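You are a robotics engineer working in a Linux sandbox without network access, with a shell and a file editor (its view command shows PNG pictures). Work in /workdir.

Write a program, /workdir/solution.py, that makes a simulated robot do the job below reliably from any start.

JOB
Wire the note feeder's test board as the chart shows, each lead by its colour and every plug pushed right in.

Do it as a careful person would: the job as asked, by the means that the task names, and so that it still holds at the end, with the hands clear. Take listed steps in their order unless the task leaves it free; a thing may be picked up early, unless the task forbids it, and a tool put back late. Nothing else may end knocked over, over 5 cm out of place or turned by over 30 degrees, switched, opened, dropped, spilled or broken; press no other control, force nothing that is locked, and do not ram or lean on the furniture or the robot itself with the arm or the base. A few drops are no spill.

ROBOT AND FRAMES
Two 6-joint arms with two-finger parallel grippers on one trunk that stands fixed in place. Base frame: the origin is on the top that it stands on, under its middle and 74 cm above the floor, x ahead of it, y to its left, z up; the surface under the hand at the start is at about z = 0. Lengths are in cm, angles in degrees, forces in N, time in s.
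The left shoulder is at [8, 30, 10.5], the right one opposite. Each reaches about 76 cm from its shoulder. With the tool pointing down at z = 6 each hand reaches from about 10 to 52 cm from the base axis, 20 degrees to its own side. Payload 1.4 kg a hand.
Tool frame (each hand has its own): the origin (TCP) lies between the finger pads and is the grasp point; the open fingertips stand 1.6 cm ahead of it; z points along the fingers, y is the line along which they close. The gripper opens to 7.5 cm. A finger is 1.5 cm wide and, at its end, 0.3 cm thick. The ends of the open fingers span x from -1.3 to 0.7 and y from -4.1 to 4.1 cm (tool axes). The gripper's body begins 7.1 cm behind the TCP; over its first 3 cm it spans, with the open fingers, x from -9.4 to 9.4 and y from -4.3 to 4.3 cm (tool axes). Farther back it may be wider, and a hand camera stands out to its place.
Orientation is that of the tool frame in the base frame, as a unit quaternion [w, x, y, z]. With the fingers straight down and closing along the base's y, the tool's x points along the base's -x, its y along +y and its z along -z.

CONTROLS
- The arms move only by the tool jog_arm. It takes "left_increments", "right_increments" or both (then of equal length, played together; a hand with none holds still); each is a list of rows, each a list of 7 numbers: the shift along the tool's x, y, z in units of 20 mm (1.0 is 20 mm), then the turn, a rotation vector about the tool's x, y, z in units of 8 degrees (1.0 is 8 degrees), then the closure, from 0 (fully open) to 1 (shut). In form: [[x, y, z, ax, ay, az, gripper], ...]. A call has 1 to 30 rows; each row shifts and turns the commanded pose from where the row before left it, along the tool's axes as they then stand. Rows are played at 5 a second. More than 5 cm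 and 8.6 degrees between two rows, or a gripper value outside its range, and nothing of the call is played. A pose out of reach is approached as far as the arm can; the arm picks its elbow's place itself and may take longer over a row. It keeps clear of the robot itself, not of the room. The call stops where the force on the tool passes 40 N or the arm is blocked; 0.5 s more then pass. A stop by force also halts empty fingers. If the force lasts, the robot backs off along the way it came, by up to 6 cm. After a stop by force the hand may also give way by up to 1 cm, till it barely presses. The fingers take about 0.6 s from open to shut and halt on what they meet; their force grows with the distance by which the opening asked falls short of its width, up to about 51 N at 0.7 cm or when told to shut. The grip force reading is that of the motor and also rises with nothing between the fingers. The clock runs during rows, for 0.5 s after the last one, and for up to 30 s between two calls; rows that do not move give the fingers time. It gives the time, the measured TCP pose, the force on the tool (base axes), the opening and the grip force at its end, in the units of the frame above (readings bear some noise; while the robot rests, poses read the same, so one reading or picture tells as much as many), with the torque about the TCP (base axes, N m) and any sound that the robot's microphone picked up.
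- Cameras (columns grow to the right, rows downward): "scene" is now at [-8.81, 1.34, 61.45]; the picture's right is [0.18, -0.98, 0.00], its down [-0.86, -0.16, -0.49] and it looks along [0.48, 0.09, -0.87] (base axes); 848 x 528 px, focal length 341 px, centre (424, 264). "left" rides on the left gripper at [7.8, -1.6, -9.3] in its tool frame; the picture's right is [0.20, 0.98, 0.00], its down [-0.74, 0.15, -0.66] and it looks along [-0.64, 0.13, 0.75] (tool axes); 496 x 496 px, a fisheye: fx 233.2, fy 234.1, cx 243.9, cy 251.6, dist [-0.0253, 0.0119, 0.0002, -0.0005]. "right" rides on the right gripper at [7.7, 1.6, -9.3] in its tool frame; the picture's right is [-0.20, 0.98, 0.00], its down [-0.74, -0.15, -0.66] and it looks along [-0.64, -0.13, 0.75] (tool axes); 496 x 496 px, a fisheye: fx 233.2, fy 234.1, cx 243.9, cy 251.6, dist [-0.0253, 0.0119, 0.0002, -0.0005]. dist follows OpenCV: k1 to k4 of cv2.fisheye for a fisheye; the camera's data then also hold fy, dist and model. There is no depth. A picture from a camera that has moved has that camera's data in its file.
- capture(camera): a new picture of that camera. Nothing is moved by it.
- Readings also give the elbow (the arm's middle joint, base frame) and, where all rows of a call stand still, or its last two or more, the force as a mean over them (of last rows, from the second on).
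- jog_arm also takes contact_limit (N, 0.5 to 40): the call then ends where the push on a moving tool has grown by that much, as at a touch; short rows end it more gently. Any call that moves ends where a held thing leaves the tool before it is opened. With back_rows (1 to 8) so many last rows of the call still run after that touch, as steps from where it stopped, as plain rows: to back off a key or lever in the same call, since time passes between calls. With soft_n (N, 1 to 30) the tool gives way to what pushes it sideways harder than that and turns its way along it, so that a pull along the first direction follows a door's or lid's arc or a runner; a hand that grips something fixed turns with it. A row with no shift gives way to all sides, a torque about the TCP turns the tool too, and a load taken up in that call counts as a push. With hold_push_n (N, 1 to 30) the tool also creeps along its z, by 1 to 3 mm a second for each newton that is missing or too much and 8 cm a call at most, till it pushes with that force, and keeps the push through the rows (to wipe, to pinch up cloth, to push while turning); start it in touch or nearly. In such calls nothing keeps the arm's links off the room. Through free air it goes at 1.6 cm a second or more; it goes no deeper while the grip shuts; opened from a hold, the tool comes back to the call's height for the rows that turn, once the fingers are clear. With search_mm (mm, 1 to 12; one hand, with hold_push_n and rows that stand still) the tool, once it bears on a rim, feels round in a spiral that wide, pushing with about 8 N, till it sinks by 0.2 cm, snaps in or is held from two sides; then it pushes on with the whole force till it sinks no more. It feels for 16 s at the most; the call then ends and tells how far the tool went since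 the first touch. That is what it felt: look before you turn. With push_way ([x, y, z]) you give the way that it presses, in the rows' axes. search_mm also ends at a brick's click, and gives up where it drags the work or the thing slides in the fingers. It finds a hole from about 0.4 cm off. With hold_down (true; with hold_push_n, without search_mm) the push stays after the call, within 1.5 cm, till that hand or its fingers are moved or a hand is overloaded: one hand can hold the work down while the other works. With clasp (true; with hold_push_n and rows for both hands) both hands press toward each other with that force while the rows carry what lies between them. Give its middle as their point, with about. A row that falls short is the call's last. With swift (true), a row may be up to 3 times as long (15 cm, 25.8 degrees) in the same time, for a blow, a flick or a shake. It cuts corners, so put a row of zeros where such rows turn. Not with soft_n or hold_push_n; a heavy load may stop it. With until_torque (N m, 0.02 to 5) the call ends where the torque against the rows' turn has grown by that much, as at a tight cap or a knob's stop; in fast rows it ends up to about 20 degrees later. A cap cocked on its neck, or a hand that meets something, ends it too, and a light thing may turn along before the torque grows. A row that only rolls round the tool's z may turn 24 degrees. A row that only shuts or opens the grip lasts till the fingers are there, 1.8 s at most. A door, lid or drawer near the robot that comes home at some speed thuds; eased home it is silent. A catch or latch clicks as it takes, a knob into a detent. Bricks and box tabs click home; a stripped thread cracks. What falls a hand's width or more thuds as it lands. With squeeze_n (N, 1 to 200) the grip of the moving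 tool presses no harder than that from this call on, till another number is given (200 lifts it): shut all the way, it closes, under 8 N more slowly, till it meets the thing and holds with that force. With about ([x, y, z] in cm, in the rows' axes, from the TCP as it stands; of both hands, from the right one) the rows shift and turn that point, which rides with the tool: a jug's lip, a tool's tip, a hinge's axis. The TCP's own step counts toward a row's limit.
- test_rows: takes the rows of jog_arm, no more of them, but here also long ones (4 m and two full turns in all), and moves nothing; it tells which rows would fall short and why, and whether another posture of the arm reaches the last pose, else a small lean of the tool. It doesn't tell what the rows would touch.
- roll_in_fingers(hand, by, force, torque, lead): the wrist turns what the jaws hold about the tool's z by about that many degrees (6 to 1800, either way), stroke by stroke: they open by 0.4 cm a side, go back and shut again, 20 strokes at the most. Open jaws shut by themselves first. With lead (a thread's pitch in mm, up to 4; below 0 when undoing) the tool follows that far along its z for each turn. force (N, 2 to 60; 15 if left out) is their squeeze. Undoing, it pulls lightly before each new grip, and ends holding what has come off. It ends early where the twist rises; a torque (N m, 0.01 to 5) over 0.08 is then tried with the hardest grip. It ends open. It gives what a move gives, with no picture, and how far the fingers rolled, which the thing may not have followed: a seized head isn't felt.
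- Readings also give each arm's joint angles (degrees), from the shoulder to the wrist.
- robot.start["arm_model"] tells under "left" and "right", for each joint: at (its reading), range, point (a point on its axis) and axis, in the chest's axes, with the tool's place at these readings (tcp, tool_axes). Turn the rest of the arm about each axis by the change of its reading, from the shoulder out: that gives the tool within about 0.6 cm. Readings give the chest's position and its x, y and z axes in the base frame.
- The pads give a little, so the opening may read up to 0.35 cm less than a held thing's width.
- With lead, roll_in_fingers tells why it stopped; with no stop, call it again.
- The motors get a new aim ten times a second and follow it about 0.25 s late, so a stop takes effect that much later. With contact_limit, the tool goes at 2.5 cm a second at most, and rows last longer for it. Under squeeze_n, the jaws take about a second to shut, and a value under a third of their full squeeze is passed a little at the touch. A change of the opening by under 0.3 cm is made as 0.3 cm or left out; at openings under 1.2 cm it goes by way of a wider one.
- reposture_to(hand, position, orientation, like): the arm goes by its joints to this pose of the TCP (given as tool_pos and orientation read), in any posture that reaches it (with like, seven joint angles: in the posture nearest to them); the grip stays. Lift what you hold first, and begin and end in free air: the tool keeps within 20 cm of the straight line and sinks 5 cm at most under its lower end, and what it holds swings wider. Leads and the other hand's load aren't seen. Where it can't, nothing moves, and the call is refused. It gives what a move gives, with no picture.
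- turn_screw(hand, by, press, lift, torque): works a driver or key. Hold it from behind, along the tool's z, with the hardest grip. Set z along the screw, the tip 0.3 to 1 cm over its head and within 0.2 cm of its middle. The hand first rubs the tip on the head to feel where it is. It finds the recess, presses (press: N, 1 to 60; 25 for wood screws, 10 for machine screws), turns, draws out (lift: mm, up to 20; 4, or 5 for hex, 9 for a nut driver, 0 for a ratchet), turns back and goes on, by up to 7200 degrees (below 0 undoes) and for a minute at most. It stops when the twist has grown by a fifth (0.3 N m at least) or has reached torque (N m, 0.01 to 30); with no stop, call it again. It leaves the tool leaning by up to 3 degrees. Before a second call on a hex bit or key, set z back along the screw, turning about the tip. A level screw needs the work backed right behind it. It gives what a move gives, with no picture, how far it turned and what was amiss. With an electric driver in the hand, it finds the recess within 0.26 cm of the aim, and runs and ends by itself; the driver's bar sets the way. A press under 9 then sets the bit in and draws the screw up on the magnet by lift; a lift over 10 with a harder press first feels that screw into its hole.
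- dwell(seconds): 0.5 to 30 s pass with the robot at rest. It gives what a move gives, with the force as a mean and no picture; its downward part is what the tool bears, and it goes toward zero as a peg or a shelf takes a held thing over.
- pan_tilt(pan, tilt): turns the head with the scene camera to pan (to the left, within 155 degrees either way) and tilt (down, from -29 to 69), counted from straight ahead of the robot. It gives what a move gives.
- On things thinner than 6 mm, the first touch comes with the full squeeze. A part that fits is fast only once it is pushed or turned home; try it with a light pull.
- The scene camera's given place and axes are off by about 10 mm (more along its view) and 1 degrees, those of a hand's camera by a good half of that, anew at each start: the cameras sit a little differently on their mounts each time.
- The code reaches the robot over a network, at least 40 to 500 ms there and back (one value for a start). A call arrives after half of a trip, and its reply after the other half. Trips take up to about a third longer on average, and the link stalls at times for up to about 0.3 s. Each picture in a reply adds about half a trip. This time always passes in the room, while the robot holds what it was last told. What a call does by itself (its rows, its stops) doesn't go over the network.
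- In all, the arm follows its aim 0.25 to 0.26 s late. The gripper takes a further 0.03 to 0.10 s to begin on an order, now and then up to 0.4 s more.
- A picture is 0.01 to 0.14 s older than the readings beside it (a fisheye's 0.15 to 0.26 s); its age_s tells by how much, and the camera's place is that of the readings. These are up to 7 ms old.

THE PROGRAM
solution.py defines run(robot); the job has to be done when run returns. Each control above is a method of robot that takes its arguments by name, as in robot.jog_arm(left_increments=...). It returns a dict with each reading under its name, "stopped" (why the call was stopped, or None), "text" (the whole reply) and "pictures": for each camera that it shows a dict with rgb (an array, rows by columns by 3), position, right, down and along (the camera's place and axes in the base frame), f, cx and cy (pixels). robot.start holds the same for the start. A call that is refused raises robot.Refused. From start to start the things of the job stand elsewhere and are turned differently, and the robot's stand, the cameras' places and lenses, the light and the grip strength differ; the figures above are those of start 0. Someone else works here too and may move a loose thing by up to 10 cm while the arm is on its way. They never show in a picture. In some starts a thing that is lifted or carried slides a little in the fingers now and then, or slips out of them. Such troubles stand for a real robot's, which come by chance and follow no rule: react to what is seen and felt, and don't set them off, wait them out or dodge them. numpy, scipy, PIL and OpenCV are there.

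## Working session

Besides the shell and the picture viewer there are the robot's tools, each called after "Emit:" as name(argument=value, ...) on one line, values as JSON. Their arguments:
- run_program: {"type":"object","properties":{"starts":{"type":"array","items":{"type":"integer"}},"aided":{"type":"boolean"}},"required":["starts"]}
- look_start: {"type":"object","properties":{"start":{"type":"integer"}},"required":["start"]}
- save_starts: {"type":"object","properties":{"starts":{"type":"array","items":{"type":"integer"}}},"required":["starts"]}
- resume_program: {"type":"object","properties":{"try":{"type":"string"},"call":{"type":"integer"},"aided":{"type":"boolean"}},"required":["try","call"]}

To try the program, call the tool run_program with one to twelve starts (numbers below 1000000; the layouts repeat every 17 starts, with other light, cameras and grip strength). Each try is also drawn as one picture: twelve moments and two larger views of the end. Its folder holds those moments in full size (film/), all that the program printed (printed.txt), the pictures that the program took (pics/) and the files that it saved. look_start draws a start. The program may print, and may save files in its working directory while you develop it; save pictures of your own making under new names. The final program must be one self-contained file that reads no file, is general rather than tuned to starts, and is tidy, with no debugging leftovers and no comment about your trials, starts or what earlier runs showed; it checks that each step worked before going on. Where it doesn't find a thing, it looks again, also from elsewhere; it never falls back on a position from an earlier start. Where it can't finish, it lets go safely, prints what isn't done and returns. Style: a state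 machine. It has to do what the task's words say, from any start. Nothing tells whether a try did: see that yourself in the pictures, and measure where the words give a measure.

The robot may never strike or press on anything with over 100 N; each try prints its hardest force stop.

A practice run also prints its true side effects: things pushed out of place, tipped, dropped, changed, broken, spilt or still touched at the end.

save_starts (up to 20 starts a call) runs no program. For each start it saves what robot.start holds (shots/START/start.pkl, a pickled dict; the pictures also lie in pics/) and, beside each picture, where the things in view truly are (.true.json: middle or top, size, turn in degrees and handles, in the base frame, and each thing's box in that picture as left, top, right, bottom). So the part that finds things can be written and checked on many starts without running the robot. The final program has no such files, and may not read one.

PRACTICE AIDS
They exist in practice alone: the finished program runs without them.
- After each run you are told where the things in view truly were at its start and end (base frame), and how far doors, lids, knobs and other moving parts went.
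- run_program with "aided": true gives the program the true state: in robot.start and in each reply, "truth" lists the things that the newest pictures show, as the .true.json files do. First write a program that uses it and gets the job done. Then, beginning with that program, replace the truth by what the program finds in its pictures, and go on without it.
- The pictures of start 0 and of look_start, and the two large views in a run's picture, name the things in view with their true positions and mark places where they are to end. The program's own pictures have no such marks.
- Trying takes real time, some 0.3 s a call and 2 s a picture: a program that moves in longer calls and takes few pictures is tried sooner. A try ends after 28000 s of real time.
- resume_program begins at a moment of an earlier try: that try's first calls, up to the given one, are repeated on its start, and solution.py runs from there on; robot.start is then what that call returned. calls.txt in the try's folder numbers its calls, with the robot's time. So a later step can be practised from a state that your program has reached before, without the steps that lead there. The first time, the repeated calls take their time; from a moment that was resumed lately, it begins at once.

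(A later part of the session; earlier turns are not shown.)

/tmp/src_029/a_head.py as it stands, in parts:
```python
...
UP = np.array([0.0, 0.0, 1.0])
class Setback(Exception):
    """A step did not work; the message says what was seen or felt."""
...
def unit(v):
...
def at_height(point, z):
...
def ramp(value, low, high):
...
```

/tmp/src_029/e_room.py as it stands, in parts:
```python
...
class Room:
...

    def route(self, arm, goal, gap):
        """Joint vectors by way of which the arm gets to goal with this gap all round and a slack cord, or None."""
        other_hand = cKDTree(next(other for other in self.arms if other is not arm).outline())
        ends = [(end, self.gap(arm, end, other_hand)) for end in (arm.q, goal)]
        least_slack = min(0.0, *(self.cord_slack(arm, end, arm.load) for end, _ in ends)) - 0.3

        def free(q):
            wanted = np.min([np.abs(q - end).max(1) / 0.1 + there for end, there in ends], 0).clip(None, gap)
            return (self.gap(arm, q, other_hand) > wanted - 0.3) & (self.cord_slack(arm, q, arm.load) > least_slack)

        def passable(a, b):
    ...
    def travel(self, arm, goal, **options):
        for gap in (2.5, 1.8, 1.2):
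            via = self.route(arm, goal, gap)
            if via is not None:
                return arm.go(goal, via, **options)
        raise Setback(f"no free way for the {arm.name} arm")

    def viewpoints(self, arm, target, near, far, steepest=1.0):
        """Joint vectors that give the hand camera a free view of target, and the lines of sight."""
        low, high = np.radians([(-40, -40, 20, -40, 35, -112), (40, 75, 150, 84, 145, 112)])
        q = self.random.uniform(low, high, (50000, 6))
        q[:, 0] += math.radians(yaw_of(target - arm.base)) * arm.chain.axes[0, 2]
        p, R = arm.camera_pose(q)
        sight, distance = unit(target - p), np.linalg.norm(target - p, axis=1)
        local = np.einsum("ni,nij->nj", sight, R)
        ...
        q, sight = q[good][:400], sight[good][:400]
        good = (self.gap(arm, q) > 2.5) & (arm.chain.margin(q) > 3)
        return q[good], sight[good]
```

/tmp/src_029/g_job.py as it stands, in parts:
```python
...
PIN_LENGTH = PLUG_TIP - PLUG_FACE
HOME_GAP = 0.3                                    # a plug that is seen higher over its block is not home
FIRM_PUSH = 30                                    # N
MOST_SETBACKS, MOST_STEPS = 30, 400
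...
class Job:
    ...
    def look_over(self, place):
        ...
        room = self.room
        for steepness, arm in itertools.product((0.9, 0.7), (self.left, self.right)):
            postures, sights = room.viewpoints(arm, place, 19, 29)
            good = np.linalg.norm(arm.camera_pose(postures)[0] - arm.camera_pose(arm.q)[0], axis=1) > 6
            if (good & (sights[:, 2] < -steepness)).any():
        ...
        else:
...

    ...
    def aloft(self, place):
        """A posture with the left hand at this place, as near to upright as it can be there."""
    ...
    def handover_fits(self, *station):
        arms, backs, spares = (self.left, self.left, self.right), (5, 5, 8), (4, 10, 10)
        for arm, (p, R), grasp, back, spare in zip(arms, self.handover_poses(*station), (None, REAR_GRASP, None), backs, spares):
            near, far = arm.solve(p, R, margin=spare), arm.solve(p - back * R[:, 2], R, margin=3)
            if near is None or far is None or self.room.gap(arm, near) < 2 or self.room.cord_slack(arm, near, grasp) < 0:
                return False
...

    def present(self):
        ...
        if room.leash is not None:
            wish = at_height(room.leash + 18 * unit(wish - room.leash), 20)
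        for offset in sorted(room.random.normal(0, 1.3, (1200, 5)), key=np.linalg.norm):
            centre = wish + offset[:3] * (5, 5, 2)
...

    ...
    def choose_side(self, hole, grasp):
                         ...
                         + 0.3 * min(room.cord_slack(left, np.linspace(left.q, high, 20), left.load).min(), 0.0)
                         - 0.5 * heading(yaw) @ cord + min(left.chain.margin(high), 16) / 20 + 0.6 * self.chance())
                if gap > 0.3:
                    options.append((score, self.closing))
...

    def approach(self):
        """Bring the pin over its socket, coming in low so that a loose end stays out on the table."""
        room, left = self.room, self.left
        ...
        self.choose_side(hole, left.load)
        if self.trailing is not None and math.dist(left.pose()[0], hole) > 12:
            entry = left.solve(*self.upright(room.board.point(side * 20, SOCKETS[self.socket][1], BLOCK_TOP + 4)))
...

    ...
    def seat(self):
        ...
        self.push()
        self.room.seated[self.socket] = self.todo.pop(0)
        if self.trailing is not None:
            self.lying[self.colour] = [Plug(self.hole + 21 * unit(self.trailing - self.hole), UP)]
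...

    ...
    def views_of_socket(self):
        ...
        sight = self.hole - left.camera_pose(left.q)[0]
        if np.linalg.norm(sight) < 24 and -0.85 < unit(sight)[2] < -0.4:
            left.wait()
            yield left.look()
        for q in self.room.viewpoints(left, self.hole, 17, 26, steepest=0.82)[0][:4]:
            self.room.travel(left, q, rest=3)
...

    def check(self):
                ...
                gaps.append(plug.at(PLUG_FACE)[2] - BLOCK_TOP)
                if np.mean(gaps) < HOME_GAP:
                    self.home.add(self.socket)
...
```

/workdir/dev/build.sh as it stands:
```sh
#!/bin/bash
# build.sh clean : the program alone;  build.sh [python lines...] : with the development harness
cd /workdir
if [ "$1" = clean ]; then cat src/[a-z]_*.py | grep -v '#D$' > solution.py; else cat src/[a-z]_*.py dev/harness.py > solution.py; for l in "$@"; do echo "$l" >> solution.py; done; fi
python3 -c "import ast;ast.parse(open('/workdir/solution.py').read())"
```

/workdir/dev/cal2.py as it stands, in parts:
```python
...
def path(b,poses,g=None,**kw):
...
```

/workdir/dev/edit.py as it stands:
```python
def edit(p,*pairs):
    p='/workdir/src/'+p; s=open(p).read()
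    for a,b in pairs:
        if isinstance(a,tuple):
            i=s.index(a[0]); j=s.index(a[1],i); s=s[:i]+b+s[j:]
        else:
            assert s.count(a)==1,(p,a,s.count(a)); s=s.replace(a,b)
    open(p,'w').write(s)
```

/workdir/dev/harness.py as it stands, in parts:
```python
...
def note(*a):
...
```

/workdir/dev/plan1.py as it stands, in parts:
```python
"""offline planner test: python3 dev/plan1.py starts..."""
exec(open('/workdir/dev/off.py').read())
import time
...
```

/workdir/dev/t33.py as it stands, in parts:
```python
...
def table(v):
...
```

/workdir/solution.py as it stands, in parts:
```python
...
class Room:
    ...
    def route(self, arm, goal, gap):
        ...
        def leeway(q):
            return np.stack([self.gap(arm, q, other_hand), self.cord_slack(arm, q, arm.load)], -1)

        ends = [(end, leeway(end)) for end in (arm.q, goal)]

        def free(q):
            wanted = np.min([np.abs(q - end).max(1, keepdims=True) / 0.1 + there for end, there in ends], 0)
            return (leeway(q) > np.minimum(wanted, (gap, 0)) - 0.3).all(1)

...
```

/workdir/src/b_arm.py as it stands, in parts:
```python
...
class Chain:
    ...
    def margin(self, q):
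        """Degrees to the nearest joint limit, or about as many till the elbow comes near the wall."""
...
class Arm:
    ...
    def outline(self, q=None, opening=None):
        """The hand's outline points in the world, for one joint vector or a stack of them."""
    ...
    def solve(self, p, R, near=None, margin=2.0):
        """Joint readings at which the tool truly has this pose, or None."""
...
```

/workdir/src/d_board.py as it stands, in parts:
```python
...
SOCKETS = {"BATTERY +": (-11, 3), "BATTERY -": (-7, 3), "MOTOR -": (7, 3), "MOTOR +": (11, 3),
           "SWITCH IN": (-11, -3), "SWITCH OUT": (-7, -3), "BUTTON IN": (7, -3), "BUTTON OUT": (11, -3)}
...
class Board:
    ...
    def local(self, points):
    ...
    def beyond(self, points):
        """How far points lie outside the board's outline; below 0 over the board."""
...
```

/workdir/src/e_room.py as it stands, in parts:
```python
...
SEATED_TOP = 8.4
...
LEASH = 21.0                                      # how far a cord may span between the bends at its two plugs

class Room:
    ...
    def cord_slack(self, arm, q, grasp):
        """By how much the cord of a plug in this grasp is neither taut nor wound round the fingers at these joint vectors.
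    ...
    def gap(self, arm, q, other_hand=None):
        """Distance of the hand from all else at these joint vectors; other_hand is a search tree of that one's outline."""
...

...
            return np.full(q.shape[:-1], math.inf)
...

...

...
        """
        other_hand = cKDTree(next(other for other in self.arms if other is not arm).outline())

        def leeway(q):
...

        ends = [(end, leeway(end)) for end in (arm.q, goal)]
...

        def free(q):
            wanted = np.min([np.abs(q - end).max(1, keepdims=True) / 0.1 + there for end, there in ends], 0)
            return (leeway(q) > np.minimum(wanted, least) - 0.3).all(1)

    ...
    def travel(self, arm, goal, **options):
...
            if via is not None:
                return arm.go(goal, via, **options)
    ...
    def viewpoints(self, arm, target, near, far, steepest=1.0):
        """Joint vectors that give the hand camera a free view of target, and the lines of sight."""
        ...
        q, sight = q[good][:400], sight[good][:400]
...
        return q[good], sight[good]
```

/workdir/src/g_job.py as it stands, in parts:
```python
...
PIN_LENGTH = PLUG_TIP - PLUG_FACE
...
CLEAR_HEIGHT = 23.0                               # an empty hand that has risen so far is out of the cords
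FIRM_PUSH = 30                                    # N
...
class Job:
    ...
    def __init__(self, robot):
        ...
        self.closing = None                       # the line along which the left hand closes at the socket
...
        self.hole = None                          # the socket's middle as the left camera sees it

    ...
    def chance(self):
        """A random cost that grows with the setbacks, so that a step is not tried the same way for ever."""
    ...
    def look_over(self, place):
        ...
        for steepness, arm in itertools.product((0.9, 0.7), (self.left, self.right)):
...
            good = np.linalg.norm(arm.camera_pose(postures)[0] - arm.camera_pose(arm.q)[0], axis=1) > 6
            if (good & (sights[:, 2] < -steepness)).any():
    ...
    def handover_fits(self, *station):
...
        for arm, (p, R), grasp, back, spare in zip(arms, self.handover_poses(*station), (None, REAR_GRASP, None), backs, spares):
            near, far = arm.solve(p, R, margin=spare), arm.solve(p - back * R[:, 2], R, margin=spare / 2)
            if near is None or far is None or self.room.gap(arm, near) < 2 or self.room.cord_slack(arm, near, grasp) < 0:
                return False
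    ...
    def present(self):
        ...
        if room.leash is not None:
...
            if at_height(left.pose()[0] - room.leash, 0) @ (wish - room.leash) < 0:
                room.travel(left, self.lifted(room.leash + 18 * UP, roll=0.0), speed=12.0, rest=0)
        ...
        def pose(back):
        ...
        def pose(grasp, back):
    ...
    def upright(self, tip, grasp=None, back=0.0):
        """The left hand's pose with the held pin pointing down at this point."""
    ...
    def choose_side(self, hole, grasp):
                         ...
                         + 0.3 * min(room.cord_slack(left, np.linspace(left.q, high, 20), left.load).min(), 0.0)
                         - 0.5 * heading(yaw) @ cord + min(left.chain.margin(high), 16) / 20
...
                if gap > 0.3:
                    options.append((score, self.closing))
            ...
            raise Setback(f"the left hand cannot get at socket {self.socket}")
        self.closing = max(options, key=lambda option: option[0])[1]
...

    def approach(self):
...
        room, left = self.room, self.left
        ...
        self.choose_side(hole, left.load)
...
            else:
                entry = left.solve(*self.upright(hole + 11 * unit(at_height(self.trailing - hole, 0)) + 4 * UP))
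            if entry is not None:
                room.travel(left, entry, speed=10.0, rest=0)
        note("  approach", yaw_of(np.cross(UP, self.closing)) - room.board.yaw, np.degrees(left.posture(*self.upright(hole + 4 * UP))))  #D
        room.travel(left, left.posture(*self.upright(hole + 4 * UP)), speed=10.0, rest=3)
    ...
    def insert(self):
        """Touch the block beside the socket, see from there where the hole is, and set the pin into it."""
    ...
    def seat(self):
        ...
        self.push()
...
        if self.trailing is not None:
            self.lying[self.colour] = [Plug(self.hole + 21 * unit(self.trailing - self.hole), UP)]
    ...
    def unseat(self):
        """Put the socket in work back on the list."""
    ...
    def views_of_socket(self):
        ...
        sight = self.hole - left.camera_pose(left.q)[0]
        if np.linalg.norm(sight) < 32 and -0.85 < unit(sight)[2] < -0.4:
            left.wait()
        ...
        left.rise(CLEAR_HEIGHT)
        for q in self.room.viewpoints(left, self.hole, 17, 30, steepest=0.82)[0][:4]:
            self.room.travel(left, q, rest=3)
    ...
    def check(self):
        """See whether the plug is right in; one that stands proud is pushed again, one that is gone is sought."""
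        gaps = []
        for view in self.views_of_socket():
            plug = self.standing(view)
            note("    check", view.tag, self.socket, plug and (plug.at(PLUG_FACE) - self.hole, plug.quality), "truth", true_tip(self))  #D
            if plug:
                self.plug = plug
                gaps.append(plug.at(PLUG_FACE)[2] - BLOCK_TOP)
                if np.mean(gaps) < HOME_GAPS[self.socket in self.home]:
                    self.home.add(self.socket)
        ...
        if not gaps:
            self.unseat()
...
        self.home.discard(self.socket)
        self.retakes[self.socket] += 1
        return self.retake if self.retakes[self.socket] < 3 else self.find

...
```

View /tmp/m.png

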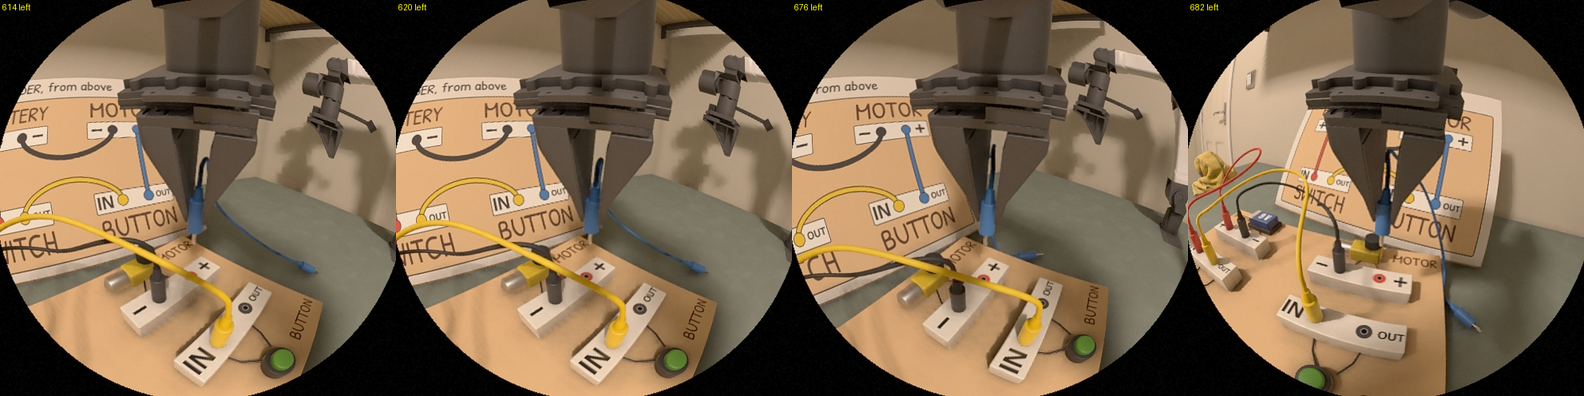

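```bash
cd /workdir; cat > dev/sec.sh <<'E'
#!/bin/bash
# sec.sh run from to : notes of the states that begin between these calls
awk -v a=$2 -v b=$3 '/^STATE/{for(i=1;i<NF;i++) if($i=="call") c=$(i+1)} c>=a&&c<=b' /workdir/runs/$1/notes.txt | grep -v "${4:-observe\|settle\|push}" | cut -c1-190 | head -${5:-50}
E
chmod +x dev/sec.sh; cat > /tmp/e1.py <<'E'
import sys; sys.path.insert(0,'/workdir/dev')
from edit import edit
edit('e_room.py',
('''CORD_TOP = 12.0
''','''CORD_TOP = 12.0                                   # a cord rises straight from its plug up to here ...
ARCHES = np.array([15.0, 7.0, 19.0])              # ... and, with both plugs in, arches up to these u, v and z
'''),
('''    def route(self, arm, goal, gap):
        """Joint vectors by way of which the arm gets to goal with this gap all round and a slack cord, or None."""
''','''    def headroom(self, arm, q):
        """Distance of the hand at these joint vectors from the space in which the cords arch."""
        if len(self.seated) < 2:
            return np.full(q.shape[:-1], math.inf)
        return (np.abs(self.board.local(arm.outline(q))) - ARCHES).max(-1).min(-1)

    def route(self, arm, goal, gap, headroom):
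        """Joint vectors by way of which the arm gets to goal with a slack cord and so much room, or None.

        Near an end that has less room, less is asked; the arches count only if both ends are out of them.
        """
'''),
('''            return np.stack([self.gap(arm, q, other_hand), self.cord_slack(arm, q, arm.load)], -1)

        ends = [(end, leeway(end)) for end in (arm.q, goal)]
''','''            return np.stack([self.gap(arm, q, other_hand), self.cord_slack(arm, q, arm.load), self.headroom(arm, q)], -1)

        ends = [(end, leeway(end)) for end in (arm.q, goal)]
        least = gap, 0.0, headroom if all(there[2] > -1.5 for _, there in ends) else -math.inf
'''),
('''np.minimum(wanted, (gap, 0))''','''np.minimum(wanted, least)'''),
('''        for gap in (2.5, 1.8, 1.2):
            via = self.route(arm, goal, gap)
''','''        for gap, headroom in ((2.5, 1.0), (1.8, -2.0), (1.2, -math.inf)):
            via = self.route(arm, goal, gap, headroom)
'''),
('''        good = (self.gap(arm, q) > 2.5) & (arm.chain.margin(q) > 3)
''','''        good = (self.gap(arm, q) > 2.5) & (self.headroom(arm, q) > 0.5) & (arm.chain.margin(q) > 3)
'''),
)
edit('g_job.py',
('''HOME_GAP = 0.3                                    # a plug that is seen higher over its block is not home
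CLEAR_HEIGHT = 20.0 ''','''HOME_GAPS = (0.22, 0.55)                          # a plug seen higher over its block is not home: from near, from far
CLEAR_HEIGHT = 23.0 '''),
('''        self.hole = None  ''','''        self.sides_tried = []                     # the lines along which it has closed there before
        self.hole = None  '''),
('''            postures, sights = room.viewpoints(arm, place, 19, 29)
''','''            postures, sights = room.viewpoints(arm, place, 19, 29 if room.board.beyond(place) > 0 else 36)
'''),
('''        arms, backs, spares = (self.left, self.left, self.right), (5, 5, 8), (4, 10, 10)''','''        arms, backs, spares = (self.left, self.left, self.right), (5, 5, 8), (4, 10, 12)'''),
('''arm.solve(p - back * R[:, 2], R, margin=3)
            if near''','''arm.solve(p - back * R[:, 2], R, margin=spare / 2)
            if near'''),
('''            wish = at_height(room.leash + 18 * unit(wish - room.leash), 20)
''','''            wish = at_height(room.leash + 14 * unit(at_height(wish - room.leash, 0)), 24)
'''),
('''min(left.chain.margin(high), 16) / 20 + 0.6 * self.chance())
''','''min(left.chain.margin(high), 16) / 20
                         + 0.15 * min(room.headroom(left, deep) + 8, 0.0)
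                         - sum(ramp(self.closing @ tried, 0.7, 0.9) for tried in self.sides_tried))
'''),
('''        self.closing = max(options, key=lambda option: option[0])[1]
''','''        self.closing = max(options, key=lambda option: option[0])[1]
        self.sides_tried.append(self.closing)
'''),
(('''        if self.trailing is not None and math.dist(left.pose()[0], hole) > 12:''','''        note("  approach"'''),'''        if math.dist(left.pose()[0][:2], hole[:2]) > 10:
            if self.trailing is None:
                entry = left.aloft(*self.upright(at_height(hole, ARCHES[2] + 3)))
            else:
                entry = left.solve(*self.upright(hole + 11 * unit(at_height(self.trailing - hole, 0)) + 4 * UP))
            if entry is not None:
                room.travel(left, entry, speed=10.0, rest=0)
'''),
('''"""Bring the pin over its socket, coming in low so that a loose end stays out on the table."""''','''"""Bring the pin over its socket: from above the arches, or in low so that a loose end stays out on the table."""'''),
('''        self.room.seated[self.socket] = self.todo.pop(0)
''','''        self.room.seated[self.socket], self.unchecked, self.sides_tried = self.todo.pop(0), list(SOCKETS), []
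'''),
('''np.linalg.norm(sight) < 24 and''','''np.linalg.norm(sight) < 32 and'''),
('''self.room.viewpoints(left, self.hole, 17, 26, steepest=0.82)''','''self.room.viewpoints(left, self.hole, 17, 30, steepest=0.82)'''),
('''np.mean(gaps) < HOME_GAP:''','''np.mean(gaps) < HOME_GAPS[self.socket in self.home]:'''),
('''                self.unseat()
                raise Setback(f"socket {self.socket} is empty")
        if not gaps:
            raise Setback(f"the plug in socket {self.socket} is not seen")
''','''                gaps = []
                break
        if not gaps:
            self.unseat()
            raise Setback(f"no plug is seen standing in socket {self.socket}")
'''),
)
E
python3 /tmp/e1.py; sed -i 's/L.rise(20)/L.rise(23); J.sides_tried=[]; out+=f" views {len(room.viewpoints(L,J.hole,17,30,0.82)[0])} head {room.headroom(L,L.q):.0f}"/' dev/plan1.py; python3 dev/plan1.py 0 5 13 > /tmp/o1 & python3 dev/plan1.py 1 2 3 4 6 7 8 9 10 11 12 14 15 16 > /tmp/o2; wait; cat /tmp/o1; cat /tmp/o2 | awk '/start/{printf "\n%s",$0;next} /!!/{print;next} {match($0,/side -?[0-9]+ via[0-9]+/); printf " | %s",substr($0,RSTART+5,RLENGTH-5)}'; echo; grep red /tmp/o2 | grep SWITCH | cut -c1-60
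```

```text
start 0 [24.2 28.9] -91.0
  yellow st [26.  5. 20.] x28 yaw-100 m 48 15 18 r0 r0 slack inf | SWITCH OUT side 1 via0 m9 cord inf len 1.0 z13 spot [-28.   4.] views 11 head inf rise 30 0.5s
  yellow st [ 7.  7. 24.] x31 yaw-71 m 30 21 32 r1 r1 slack 3.1 | BUTTON IN  side -49 via0 m10 cord 3.1 len 1.0 z24 views 2 head 2 rise 20 0.6s
  black  st [25.  6. 20.] x30 yaw-107 m 53 25 18 r0 r0 slack inf | BATTERY -  side -9 via1 m18 cord inf len 1.4 z12 spot [-28.   4.] views 2 head 2 rise 10 0.6s
  black  st [ 7.  6. 25.] x30 yaw-67 m 24 22 28 r1 r1 slack 4.0 | MOTOR -    side -39 via1 m15 cord 4.0 len 1.1 z25 views 6 head 2 rise 20 0.8s
  red    st [26.  7. 20.] x30 yaw-103 m 52 21 20 r0 r0 slack inf | BATTERY +  side -39 via0 m34 cord inf len 1.0 z21 spot [-28.   4.] views 16 head 2 rise 0 0.6s
  red    st [ 7.  8. 23.] x32 yaw-70 m 30 22 30 r1 r1 slack 2.7 | SWITCH IN  side -109 via0 m18 cord 0.7 len 1.0 z26 views 7 head 2 rise 10 1.0s
  blue   st [28.  8. 21.] x31 yaw-108 m 51 22 15 r0 r0 slack inf | MOTOR +    side -149 via0 m33 cord inf len 1.0 z13 spot [28.  2.] views 6 head 2 rise 0 0.5s
  blue   st [25.  7. 25.] x31 yaw-103 m 34 23 13 r0 r0 slack 3.4 | BUTTON OUT side -69 via0 m17 cord 0.7 len 1.0 z26 views 5 head 2 rise 10 0.5s
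start 5 [24.9 32.5] -94.0
  yellow st [23.  4. 19.] x27 yaw-101 m 42 24 20 r0 r0 slack inf | SWITCH OUT side 4 via0 m16 cord inf len 1.0 z13 spot [-28.  -4.] views 19 head inf rise 20 0.5s
  yellow st [ 7.  7. 24.] x32 yaw-63 m 29 20 26 r2 r2 slack 3.4 | BUTTON IN  side -26 via0 m6 cord 3.4 len 1.0 z24 views 1 head 2 rise 30 0.7s
  black  st [25.  6. 20.] x30 yaw-104 m 50 23 23 r0 r0 slack inf | BATTERY -  side 4 via1 m18 cord inf len 1.2 z16 spot [-28.  -4.] views 10 head 2 rise 10 0.6s
  black  st [ 9.  8. 23.] x32 yaw-64 m 27 26 24 r1 r1 slack 3.9 | MOTOR -    side -36 via1 m18 cord 3.2 len 1.0 z23 views 5 head 2 rise 10 0.9s
  red    st [26.  6. 20.] x30 yaw-100 m 49 25 21 r0 r0 slack inf | BATTERY +  side 24 via0 m13 cord inf len 1.0 z12 spot [-28.  -4.] views 10 head 2 rise 20 0.6s
  red    st [ 6.  8. 23.] x33 yaw-63 m 29 22 24 r2 r2 slack 2.7 | SWITCH IN  side -86 via0 m27 cord 0.5 len 1.0 z26 views 10 head 2 rise 0 0.8s
  blue   st [25.  7. 20.] x30 yaw-100 m 47 26 23 r0 r0 slack inf | MOTOR +    side -156 via0 m26 cord inf len 1.0 z13 spot [28.  6.] views 9 head 2 rise 10 0.6s
  blue   st [25.  8. 24.] x31 yaw-96 m 39 22 23 r0 r0 slack 3.9 | BUTTON OUT side -56 via0 m14 cord 0.7 len 1.0 z26 views 6 head 2 rise 20 0.5s
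start 13 [33.8 31.6] -76.0
  yellow st [25. -6. 20.] x34 yaw-99 m 56 26 19 r0 r0 slack inf | SWITCH OUT side -14 via0 m16 cord inf len 1.0 z12 spot [-28.   0.] views 34 head inf rise 20 0.5s
  yellow st [ 7. -4. 24.] x32 yaw-68 m 30 20 29 r0 r0 slack 4.5 | BUTTON IN  side -44 via0 m17 cord 4.5 len 1.0 z25 views 17 head 2 rise 10 0.4s
  black  st [23. -9. 20.] x31 yaw-101 m 48 26 23 r0 r0 slack inf | BATTERY -  side -14 via1 m17 cord inf len 1.5 z18 spot [-28.   0.] views 17 head 2 rise 10 0.5s
  black  st [ 5. -1. 23.] x34 yaw-59 m 31 25 20 r0 r0 slack 5.4 | MOTOR -    side -44 via1 m20 cord 1.2 len 1.0 z24 views 25 head 2 rise 10 0.6s
  red    st [24. -6. 20.] x33 yaw-93 m 45 17 20 r0 r0 slack inf | BATTERY +  side -44 via0 m36 cord inf len 1.0 z21 spot [-28.   0.] views 21 head 2 rise 0 0.5s
  red    st [ 2. -0. 24.] x34 yaw-60 m 36 20 23 r0 r0 slack 4.5 | SWITCH IN  side -94 via1 m37 cord 0.5 len 1.1 z26 views 23 head 2 rise 0 0.6s
  blue   st [22. -7. 21.] x33 yaw-94 m 46 24 23 r0 r0 slack inf | MOTOR +    side -154 via0 m36 cord inf len 1.0 z12 spot [ 28. -12.] views 25 head 2 rise 0 0.5s
  blue   st [22. -6. 24.] x33 yaw-93 m 35 23 32 r0 r0 slack 4.1 | BUTTON OUT side -94 via1 m37 cord 0.5 len 1.1 z26 views 33 head 2 rise 0 0.5s

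start 1 [29.1 31.9] -103.0 | 13 via0 | -27 via0 | 13 via2 | -17 via2 | 23 via0 | -87 via0 | -157 via0 | -47 via0
start 2 [30.6 32.2] -97.0 | 7 via0 | -33 via0 | 7 via1 | -23 via1 | 27 via0 | -93 via0 | -153 via0 | -63 via0
start 3 [30.9 32.2] -88.0 | -2 via0 | -42 via0 | -2 via1 | -32 via1 | -42 via0 | -92 via1 | -152 via0 | -82 via1
start 4 [31.4 31.5] -97.0 | 7 via0 | -33 via0 | 7 via1 | -23 via1 | 27 via0 | -93 via0 | -153 via0 | -73 via0
start 6 [30.5 31.1] -85.0 | -15 via0 | -45 via0 | -5 via1 | -35 via1 | -75 via1 | -95 via1 | -155 via0 | -95 via1
start 7 [32.3 32.4] -97.0 | 7 via0 | -23 via0 | 7 via1 | -23 via1 | 27 via0 | -93 via0 | -153 via0 | -73 via1
start 8 [33.  29.2] -96.0 | -4 via0 | -34 via0 | -4 via1 | -24 via1 | -44 via0 | -94 via1 | -154 via0 | -94 via1
start 9 [30.5 30.3] -94.0 | -6 via0 | -36 via0 | 4 via1 | -26 via1 | 24 via0 | -86 via1 | -156 via0 | -76 via0
start 10 [31.9 29.7] -104.0 | 14 via0 | -26 via0 | 4 via1 | -26 via1 | 24 via0 | -86 via1 | -156 via0 | -66 via0
start 11 [29.9 26.6] -78.0 | -32 via0 | -62 via0 | -22 via1 | -52 via2 | -82 via1 | -132 via0 | -152 via0 | -92 via0
start 12 [30.  26.2] -100.0 | -10 via0 | -40 via0 | 0 via1 | -30 via1 | -40 via0 | -90 via1 | -150 via0 | -80 via0
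start 14 [31.8 24.9] -101.0 | -9 via0 | -39 via0 | -9 via1 | -29 via1 | -39 via0 | -89 via1 | -149 via0 | -89 via1
start 15 [32.9 32.3] -82.0 | -8 via0 | -38 via0 | -8 via1 | -38 via1 | -78 via0 | -88 via1 | -158 via0 | -88 via1
start 16 [30.8 33.4] -92.0 | 2 via0 | -28 via0 | 2 via1 | -28 via1 | 22 via0 | -88 via1 | -158 via0 | -68 via0
  red    st [ 5.  6. 24.] x34 yaw-66 m 36 21 27 r2 r2 slack 
  red    st [ 4.  6. 25.] x36 yaw-63 m 32 22 24 r1 r1 slack 
  red    st [ 3.  3. 24.] x34 yaw-59 m 30 21 23 r0 r0 slack 
  red    st [ 3.  4. 24.] x35 yaw-61 m 34 22 23 r1 r2 slack 
  red    st [ 3.  2. 24.] x33 yaw-62 m 29 20 25 r0 r0 slack 
  red    st [ 3.  2. 25.] x34 yaw-58 m 28 21 21 r1 r1 slack 
  red    st [ 3.  3. 24.] x36 yaw-66 m 33 23 25 r0 r0 slack 
  red    st [ 3.  4. 24.] x34 yaw-64 m 33 21 25 r0 r0 slack 
  red    st [ 3.  6. 25.] x37 yaw-68 m 33 23 27 r2 r2 slack 
  red    st [ 6. -0. 24.] x31 yaw-75 m 28 20 35 r0 r0 slack 
  red    st [ 3.  4. 24.] x34 yaw-72 m 33 22 32 r2 r1 slack 
  red    st [ 3.  4. 24.] x35 yaw-74 m 34 23 32 r1 r1 slack 
  red    st [ 3.  1. 24.] x34 yaw-59 m 30 21 22 r0 r0 slack 
  red    st [ 3.  4. 24.] x34 yaw-57 m 32 21 20 r1 r1 slack 
```

```bash
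cd /workdir && bash dev/build.sh && python3 dev/lint.py; wc -l src/*.py solution.py
```

```text
unused global _time
attribute never read last
long 112 126
long 459 128
long 485 139
long 770 131
long 824 126
long 899 131
long 900 134
long 1034 170
long 1223 171
long 1292 156
long 1393 130
long 1431 129
long 1565 139
long 1602 133
long 1616 172
long 1633 127
long 1685 138
long 1767 152
long 1783 150
long 1787 179
long 1789 144
long 1809 152
long 1830 195
    74 src/a_head.py
   314 src/b_arm.py
   156 src/c_view.py
   183 src/d_board.py
   164 src/e_room.py
   195 src/f_plug.py
   674 src/g_job.py
  1842 solution.py
  3602 total
```

```bash
cd /workdir && cat src/a_head.py src/b_arm.py
```

```text
"""Wire the note feeder's test board as its chart shows.

The left hand picks each plug up from above.  The right hand then holds it by the pin while the
left hand takes it again from behind, and the left hand pushes it into its socket.  Both hand
cameras are first calibrated on the board's sockets.

Lengths are in cm and forces in N.  Angles are in degrees, joint vectors in radians.  World poses
are those of the base frame, with the table top at z = 0.
"""
import functools
import itertools
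import math

import cv2
import numpy as np
from scipy import ndimage
from scipy.optimize import least_squares
from scipy.spatial import ConvexHull, cKDTree
from scipy.spatial.transform import Rotation

UP = np.array([0.0, 0.0, 1.0])


class Setback(Exception):
    """A step did not work; the message says what was seen or felt."""


# ---------------------------------------------------------------------------------- geometry

def unit(v):
    v = np.asarray(v, float)
    return v / np.linalg.norm(v, axis=-1, keepdims=True)


def cosd(angle):
    return math.cos(math.radians(angle))


def sind(angle):
    return math.sin(math.radians(angle))


def heading(yaw, rise=0.0):
    """Unit vector with this compass angle and this rise over the level."""
    return np.array([cosd(yaw) * cosd(rise), sind(yaw) * cosd(rise), sind(rise)])


def yaw_of(v):
    return math.degrees(math.atan2(v[1], v[0]))


def turn(rotvec):
    return cv2.Rodrigues(np.asarray(rotvec, float))[0]


def rotvec(R):
    return Rotation.from_matrix(R).as_rotvec()


def frame(z, x):
    """Axes with this z, and x as near to the given one as can be."""
    z = unit(z)
    x = unit(x - np.dot(x, z) * z)
    return np.column_stack([x, np.cross(z, x), z])


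def at_height(point, z):
    return np.array([point[0], point[1], z])


def ramp(value, low, high):
    return np.clip((value - low) / (high - low), 0.0, 1.0)


# -------------------------------------------------------------------------------------- arms

JOINTS = [0, 1, 3, 4, 5, 6]                       # the readings list one joint that never moves
JOINT_STIFFNESS = np.array([80.0, 80, 80, 10, 10, 10])          # N m per radian
JOINT_FRICTION = np.radians([0.3, 0.5, 0.5, 0.6, 0.5, 0.5])     # how far a motor trails its command
JOINT_PLAY = np.radians([0.15, 0.04, 0.04, 0.05, 0.07, 0.06])   # how far a link trails its motor
JOINT_SAG = np.array([0, 0.6, 0.2, 0.6, 0.7, 0.2])              # degrees with the hand's weight ...
SAG_LEVER = np.array([1, 40, 40, 15, 10, 4])                    # ... this far from the joint
HAND_MASS_CENTRE = np.array([-4.0, 0, -12])
WALL = -40.0                                      # y that nothing may pass: a wall stands beside the right arm
FULL_OPENING = 7.5
FINGER_APEX = np.array([0.57, 0.0, 1.55])         # the corner of a tip that its camera sees foremost ...
APEX_INSET = 0.17                                 # ... lies this far behind the pad


@functools.lru_cache
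def hand_points(opening):
    """Points of the tool frame that outline fingers, gripper body, wrist and camera."""
    y = opening / 2
    flare = min(y + 2.5, 4.3)
    lines = [[(0.6, y + 0.3, 1.6), (1, y + 0.9, -1.8), (1.3, y + 2.8, -5.5), (0.5, 4.3, -7.1), (0, 4, -19)],
             [(-0.6, y + 0.3, 1.6), (-4, y + 1.5, -2.8), (-8.3, flare, -4.5), (-9.4, 4.3, -7.1), (-8, 4, -19)],
             [(0, y, 1.6), (-4, y, -2.8), (-8.3, min(y, 1), -4.5), (-9.4, 1, -7.1)],
             [(-4, y + 1.5, -2.8), (-4.5, 4.6, -6), (-4.5, 4.6, -19)],
             [(0.5, 1, -9), (6.4, 1, -8), (9.2, 1, -8), (9.2, 1, -10.8)],
             [(6.4, 2.8, -8), (9.2, 2.8, -8), (9.2, 2.8, -10.8)]]
    side = np.vstack([np.linspace(a, b, 2 + int(math.dist(a, b) / 1.5))
                      for line in lines for a, b in zip(line, line[1:])])
    return np.vstack([side, side * (1, -1, 1)])


def box(xs, ys, zs):
    return np.array(list(itertools.product(xs, ys, zs)), float)


def gripper_solids(opening):
    """The two fingers and the gripper's body as convex solids in the tool frame."""
    tip, waist, root = box((-0.55, 0.6), (0, 0.3), [1.55]), box((-3, 0.9), (0, 1.0), [-1.8]), box((-6, 1.2), (0, 2.8), [-5.6])
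    return [(np.vstack(part) + (0, opening / 2, 0)) * (1, side, 1) for part in ((tip, waist), (waist, root))
            for side in (1, -1)] + [box((-9.4, 1.0), (-4.6, 4.6), (-5.6, -20))]


class Chain:
    """One arm's kinematics as its motors report them."""

    def __init__(self, model, chest, chest_axes):
        axes = np.array(chest_axes).T
        self.home = np.radians(model["at"])[JOINTS]
        self.range = np.radians(model["range"])[JOINTS]
        self.points = np.array(model["point"])[JOINTS] @ axes.T + chest
        self.axes = unit(np.array(model["axis"])[JOINTS] @ axes.T)
        self.cross = np.cross(np.eye(3), self.axes[:, None])
        self.tcp = axes @ model["tcp"] + chest
        self.tool = Rotation.from_matrix(axes @ np.array(model["tool_axes"]).T).as_matrix()

    def links(self, q):
        """Tool position and axes, joint places and axes, for one joint vector or a stack of them."""
        angles = (q - self.home)[..., None, None]
        turns = np.eye(3) + np.sin(angles) * self.cross + (1 - np.cos(angles)) * (self.cross @ self.cross)
        R, t, points, axes = np.broadcast_to(np.eye(3), (*q.shape[:-1], 3, 3)), np.zeros(3), [], []
        for i, (point, axis) in enumerate(zip(self.points, self.axes)):
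            points.append(R @ point + t)
            axes.append(R @ axis)
            R = R @ turns[..., i, :, :]
            t = points[-1] - R @ point
        return R @ self.tcp + t, R @ self.tool, np.stack(points, -2), np.stack(axes, -2)

    def forward(self, q):
        return self.links(q)[:2]

    def levers(self, q, point, force):
        """Torque on each joint of a force at this point of the tool frame."""
        p, R, points, axes = self.links(q)
        return (axes * np.cross((p + R @ point)[..., None, :] - points, force)).sum(-1)

    def inverse(self, p, R, q):
        """The joint angles near q that give this pose, or None."""
        weight = np.array([1, 1, 1, 15, 15, 15.0])
        for _ in range(30):
            here, tool, points, axes = self.links(q)
            error = weight * np.r_[p - here, cv2.Rodrigues(R @ tool.T)[0].ravel()]
            if np.linalg.norm(error) < 0.005:
                return q
            J = weight[:, None] * np.vstack([np.cross(axes, here - points).T, axes.T])
            step = J.T @ np.linalg.solve(J @ J.T + 0.3 * np.eye(6), error)
            q = q + step * min(1.0, 0.5 / np.abs(step).max())
        return None

    def margin(self, q):
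        """Degrees to the nearest joint limit, or about as many till the elbow comes near the wall."""
        to_wall = 4 * (self.links(q)[2][..., 2, 1] - 4 - WALL)
        return np.minimum(np.degrees(np.minimum(q - self.range[:, 0], self.range[:, 1] - q).min(-1)), to_wall)


class Arm:
    """One arm: its readings, its calibration and the commands sent to it."""

    # Calibration vector: camera shift and turn, joint offsets, shift and turn of the base, sag.
    SPREAD = np.array([0.7] * 3 + [1.0] * 3 + [1.5] * 6 + [0.7, 0.7, 0.3] + [0.3] * 3 + [0.3] * 5)

    def __init__(self, robot, name):
        start = robot.start
        self.robot, self.name = robot, name
        self.chain = Chain(start["arm_model"][name], start["chest position"], start["chest axes"])
        self.base = at_height(self.chain.points[0], 0.0)
        self.errors = np.zeros(len(self.SPREAD))
        self.q = self.chain.home
        self.read(start)
        self.aim = self.reading
        self.opening = FULL_OPENING
        self.load = None                          # the plug that the hand holds, in the tool frame
        p, R = self.chain.forward(self.reading)
        camera = View(start["pictures"][name])
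        self.mount = R.T @ (camera.p - p), R.T @ camera.R
        self.cast = np.zeros(3)
        self.cast = View(start["pictures"][name], self).colour_cast()

    def read(self, reply):
        w, x, y, z = reply[self.name + "_orientation"]
        coarse = np.radians(reply[self.name + "_joint angles"])[JOINTS]
        fine = self.chain.inverse(np.array(reply[self.name + "_tool_pos"]),
                                  Rotation.from_quat([x, y, z, w]).as_matrix(), coarse)
        self.track(coarse if fine is None else fine)
        self.width = reply[self.name + "_width"]
        self.force = np.array(reply[self.name + "_force"])

    def track(self, reading):
        """The links follow their motors once the play is taken up."""
        self.reading, self.q = reading, np.clip(self.q, reading - JOINT_PLAY, reading + JOINT_PLAY)

    def bends(self, q):
        """How far the joints truly stand from q: their offsets and their sag under the hand's weight."""
        sag = (JOINT_SAG + np.r_[0, self.errors[18:]]) / SAG_LEVER
        return np.radians(self.errors[6:12] + sag * self.chain.levers(q, HAND_MASS_CENTRE, -UP))

    def base_pose(self):
        R = turn(np.radians(self.errors[15:18]))
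        return self.base + self.errors[12:15] - R @ self.base, R

    def pose(self, q=None):
        """Where the tool truly is at these joint readings (by default the present ones)."""
        q = self.q if q is None else q
        p, R = self.chain.forward(q + self.bends(q))
        shift, tilt = self.base_pose()
        return p @ tilt.T + shift, tilt @ R

    def camera_pose(self, q):
        p, R = self.pose(q)
        return p + R @ (self.mount[0] + self.errors[:3]), R @ turn(np.radians(self.errors[3:6])) @ self.mount[1]

    def place(self, point):
        """A point of the tool frame in the world."""
        p, R = self.pose()
        return p + R @ point

    def outline(self, q=None, opening=None):
        """The hand's outline points in the world, for one joint vector or a stack of them."""
        p, R = self.pose(q)
        points = hand_points(self.opening if opening is None else opening)
        if self.load:
            points = np.vstack([points, self.load.tip])
        return p[..., None, :] + points @ np.swapaxes(R, -1, -2)

    def solve(self, p, R, near=None, margin=2.0):
        """Joint readings at which the tool truly has this pose, or None."""
        shift, tilt = self.base_pose()
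        p, R = tilt.T @ (p - shift), tilt.T @ R
        if near is None:
            near = self.chain.home.copy()
            bearing = math.radians(yaw_of(p - 17 * R[:, 2] - self.base))
            near[0] = bearing * self.chain.axes[0, 2]
            twist = self.chain.forward(near)[1].T @ R
            near[5] -= math.atan2(twist[1, 0] - twist[0, 1], twist[0, 0] + twist[1, 1])
        q = self.chain.inverse(p, R, near)
        if q is None:
            return None
        q = (q - self.bends(q - self.bends(q)) + math.pi) % (2 * math.pi) - math.pi
        return q if self.chain.margin(q) >= margin else None

    def posture(self, p, R, near=None):
        """Joint readings for a pose that has to be reached."""
        q = self.solve(p, R, near, margin=0.5)
        if q is None:
            raise Setback(f"the {self.name} arm cannot reach {np.round(p, 1)}")
        return q

    def aloft(self, p, R):
        """Joint readings for this high pose, with the tool swung outward no more than it must be."""
        outward = unit(at_height(p, 0) - self.base)
        for lean in np.radians(range(0, 120, 10)):
            q = self.solve(p + 5 * math.sin(lean) * outward, turn(lean * np.cross(outward, UP)) @ R, margin=3)
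            if q is not None:
                return q
        raise Setback(f"the {self.name} arm cannot rise to {np.round(p, 1)}")

    def need(self, p, R):
        """Joint readings for a pose close to the present one."""
        return self.posture(p, R, self.q)

    def give(self, q, force):
        """How far beyond q the joints must be commanded for the held pin to exert this force."""
        return self.chain.levers(q, self.load.tip, force) / 100 / JOINT_STIFFNESS

    def rows(self, path, speed):
        """jog_arm rows that take the commanded pose through these joint vectors."""
        rows, last = [], self.aim
        for goal in path:
            count = 1
            while True:
                poses = [self.chain.forward(last + (goal - last) * i / count) for i in range(count + 1)]
                steps = np.array([[*(Ra.T @ (b - a) / 2), *(np.degrees(rotvec(Ra.T @ Rb)) / 8)]
                                  for (a, Ra), (b, Rb) in zip(poses, poses[1:])])
                load = max(np.linalg.norm(steps[:, :3], axis=1).max() * 10 / speed,
                           np.linalg.norm(steps[:, 3:], axis=1).max())
                if load <= 1:
                    break
                count = int(count * load) + 1
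            rows += steps.tolist()
            last = goal
        return rows

    def send(self, rows, **options):
        """Play the rows; False if the arm was stopped or fell short."""
        closure = 1 - self.opening / FULL_OPENING
        for i in range(0, len(rows), 30):
            part = [[*map(float, row), float(closure)] for row in rows[i:i + 30]]
            reply = self.robot.jog_arm(**{self.name + "_increments": part}, **options)
            self.read(reply)
            if reply["stopped"] or any("out of reach" in key for key in reply):
                if reply["stopped"] or np.linalg.norm(self.force) < 10:
                    self.aim = self.reading
                return False
        return True

    def follow(self, path, speed=14.0, rest=1, **options):
        """Command these joint vectors in turn, at so many cm a second; False if stopped."""
        rows = self.rows(path, speed) + [[0.0] * 6] * rest
        self.aim = path[-1]
        return self.send(rows, **options)

    def lead(self, q, start):
        """The command that brings the joints from start to q against their friction."""
        return q + (JOINT_FRICTION + JOINT_PLAY) * np.clip((q - start) / math.radians(0.25), -1, 1)

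    def go(self, q, via=(), **options):
        """Move through free air to q; where the joints end up tells if the commanded pose has drifted."""
        origin, start = self.q, via[-1] if len(via) else self.q
        if not self.follow([*via, self.lead(q, start)], **options):
            self.follow([self.q + (origin - self.q) * min(1.0, 0.15 / (np.abs(origin - self.q).max() + 1e-6))], speed=6.0)
            raise Setback(f"the {self.name} arm was stopped on its way")
        self.aim = self.aim + 0.12 * np.clip(self.q - q, -0.015, 0.015) * (np.abs(q - start) > 0.05)

    def slide(self, p, R, speed=6.0, rest=2):
        """Move straight to this pose."""
        here = self.pose()[0]
        goal, via = self.need(p, R), []
        if math.dist(here, p) > 3:
            via = [self.need((here + p) / 2, self.pose((self.q + goal) / 2)[1])]
        self.go(goal, via, speed=speed, rest=rest)

    def settle(self, p, R, within=0.1):
        """Move straight to this pose and work off what friction leaves of the way."""
        self.slide(p, R)
        goal = self.need(p, R)
        for _ in range(3):
            if math.dist(self.pose()[0], p) < within:
                break
            short = goal - self.q
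            onward = np.abs(self.aim - self.reading) > 0.4 * JOINT_FRICTION
            onward &= np.sign(self.aim - self.reading) == np.sign(short)
            aim = np.where(onward, self.aim + short, goal + (0.85 * JOINT_FRICTION + JOINT_PLAY) * np.sign(short))
            self.follow([np.where(np.abs(short) > np.radians([0.06, 0.06, 0.08, 0.12, 0.12, 0.4]), aim, self.aim)], rest=2)
            note("      settle", np.degrees(short), np.degrees(goal - self.q), self.pose()[0] - p)  #D

    def withdraw(self, distance):
        """Move the hand straight back, as far toward this distance as the arm can."""
        p, R = self.pose()
        for share in (1.0, 0.7, 0.4):
            goal = self.solve(p - share * distance * R[:, 2], R, self.q, margin=0.5)
            if goal is not None:
                self.follow([self.lead(goal, self.q)], speed=8.0, rest=0)
                return

    def rise(self, height):
        """Go straight up to this height, if the hand is lower."""
        p, R = self.pose()
        if p[2] < height:
            self.go(self.aloft(at_height(p, height), R), speed=10.0, rest=0)

    def wait(self):
        """Come to rest and take new readings."""
        self.send([[0.0] * 6])

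    def grip(self, opening):
        self.opening = opening
        self.wait()

    def let_go(self, opening=2.4, distance=4.0):
        self.grip(opening)
        self.load = None
        self.withdraw(distance)

    @property
    def holds(self):
        return self.load is not None and self.width > 0.1

    def look(self):
        return View(self.robot.capture(camera=self.name)["pictures"][self.name], self)

    def solids(self):
        p, R = self.pose()
        return [p + solid @ R.T for solid in gripper_solids(self.width)]
```

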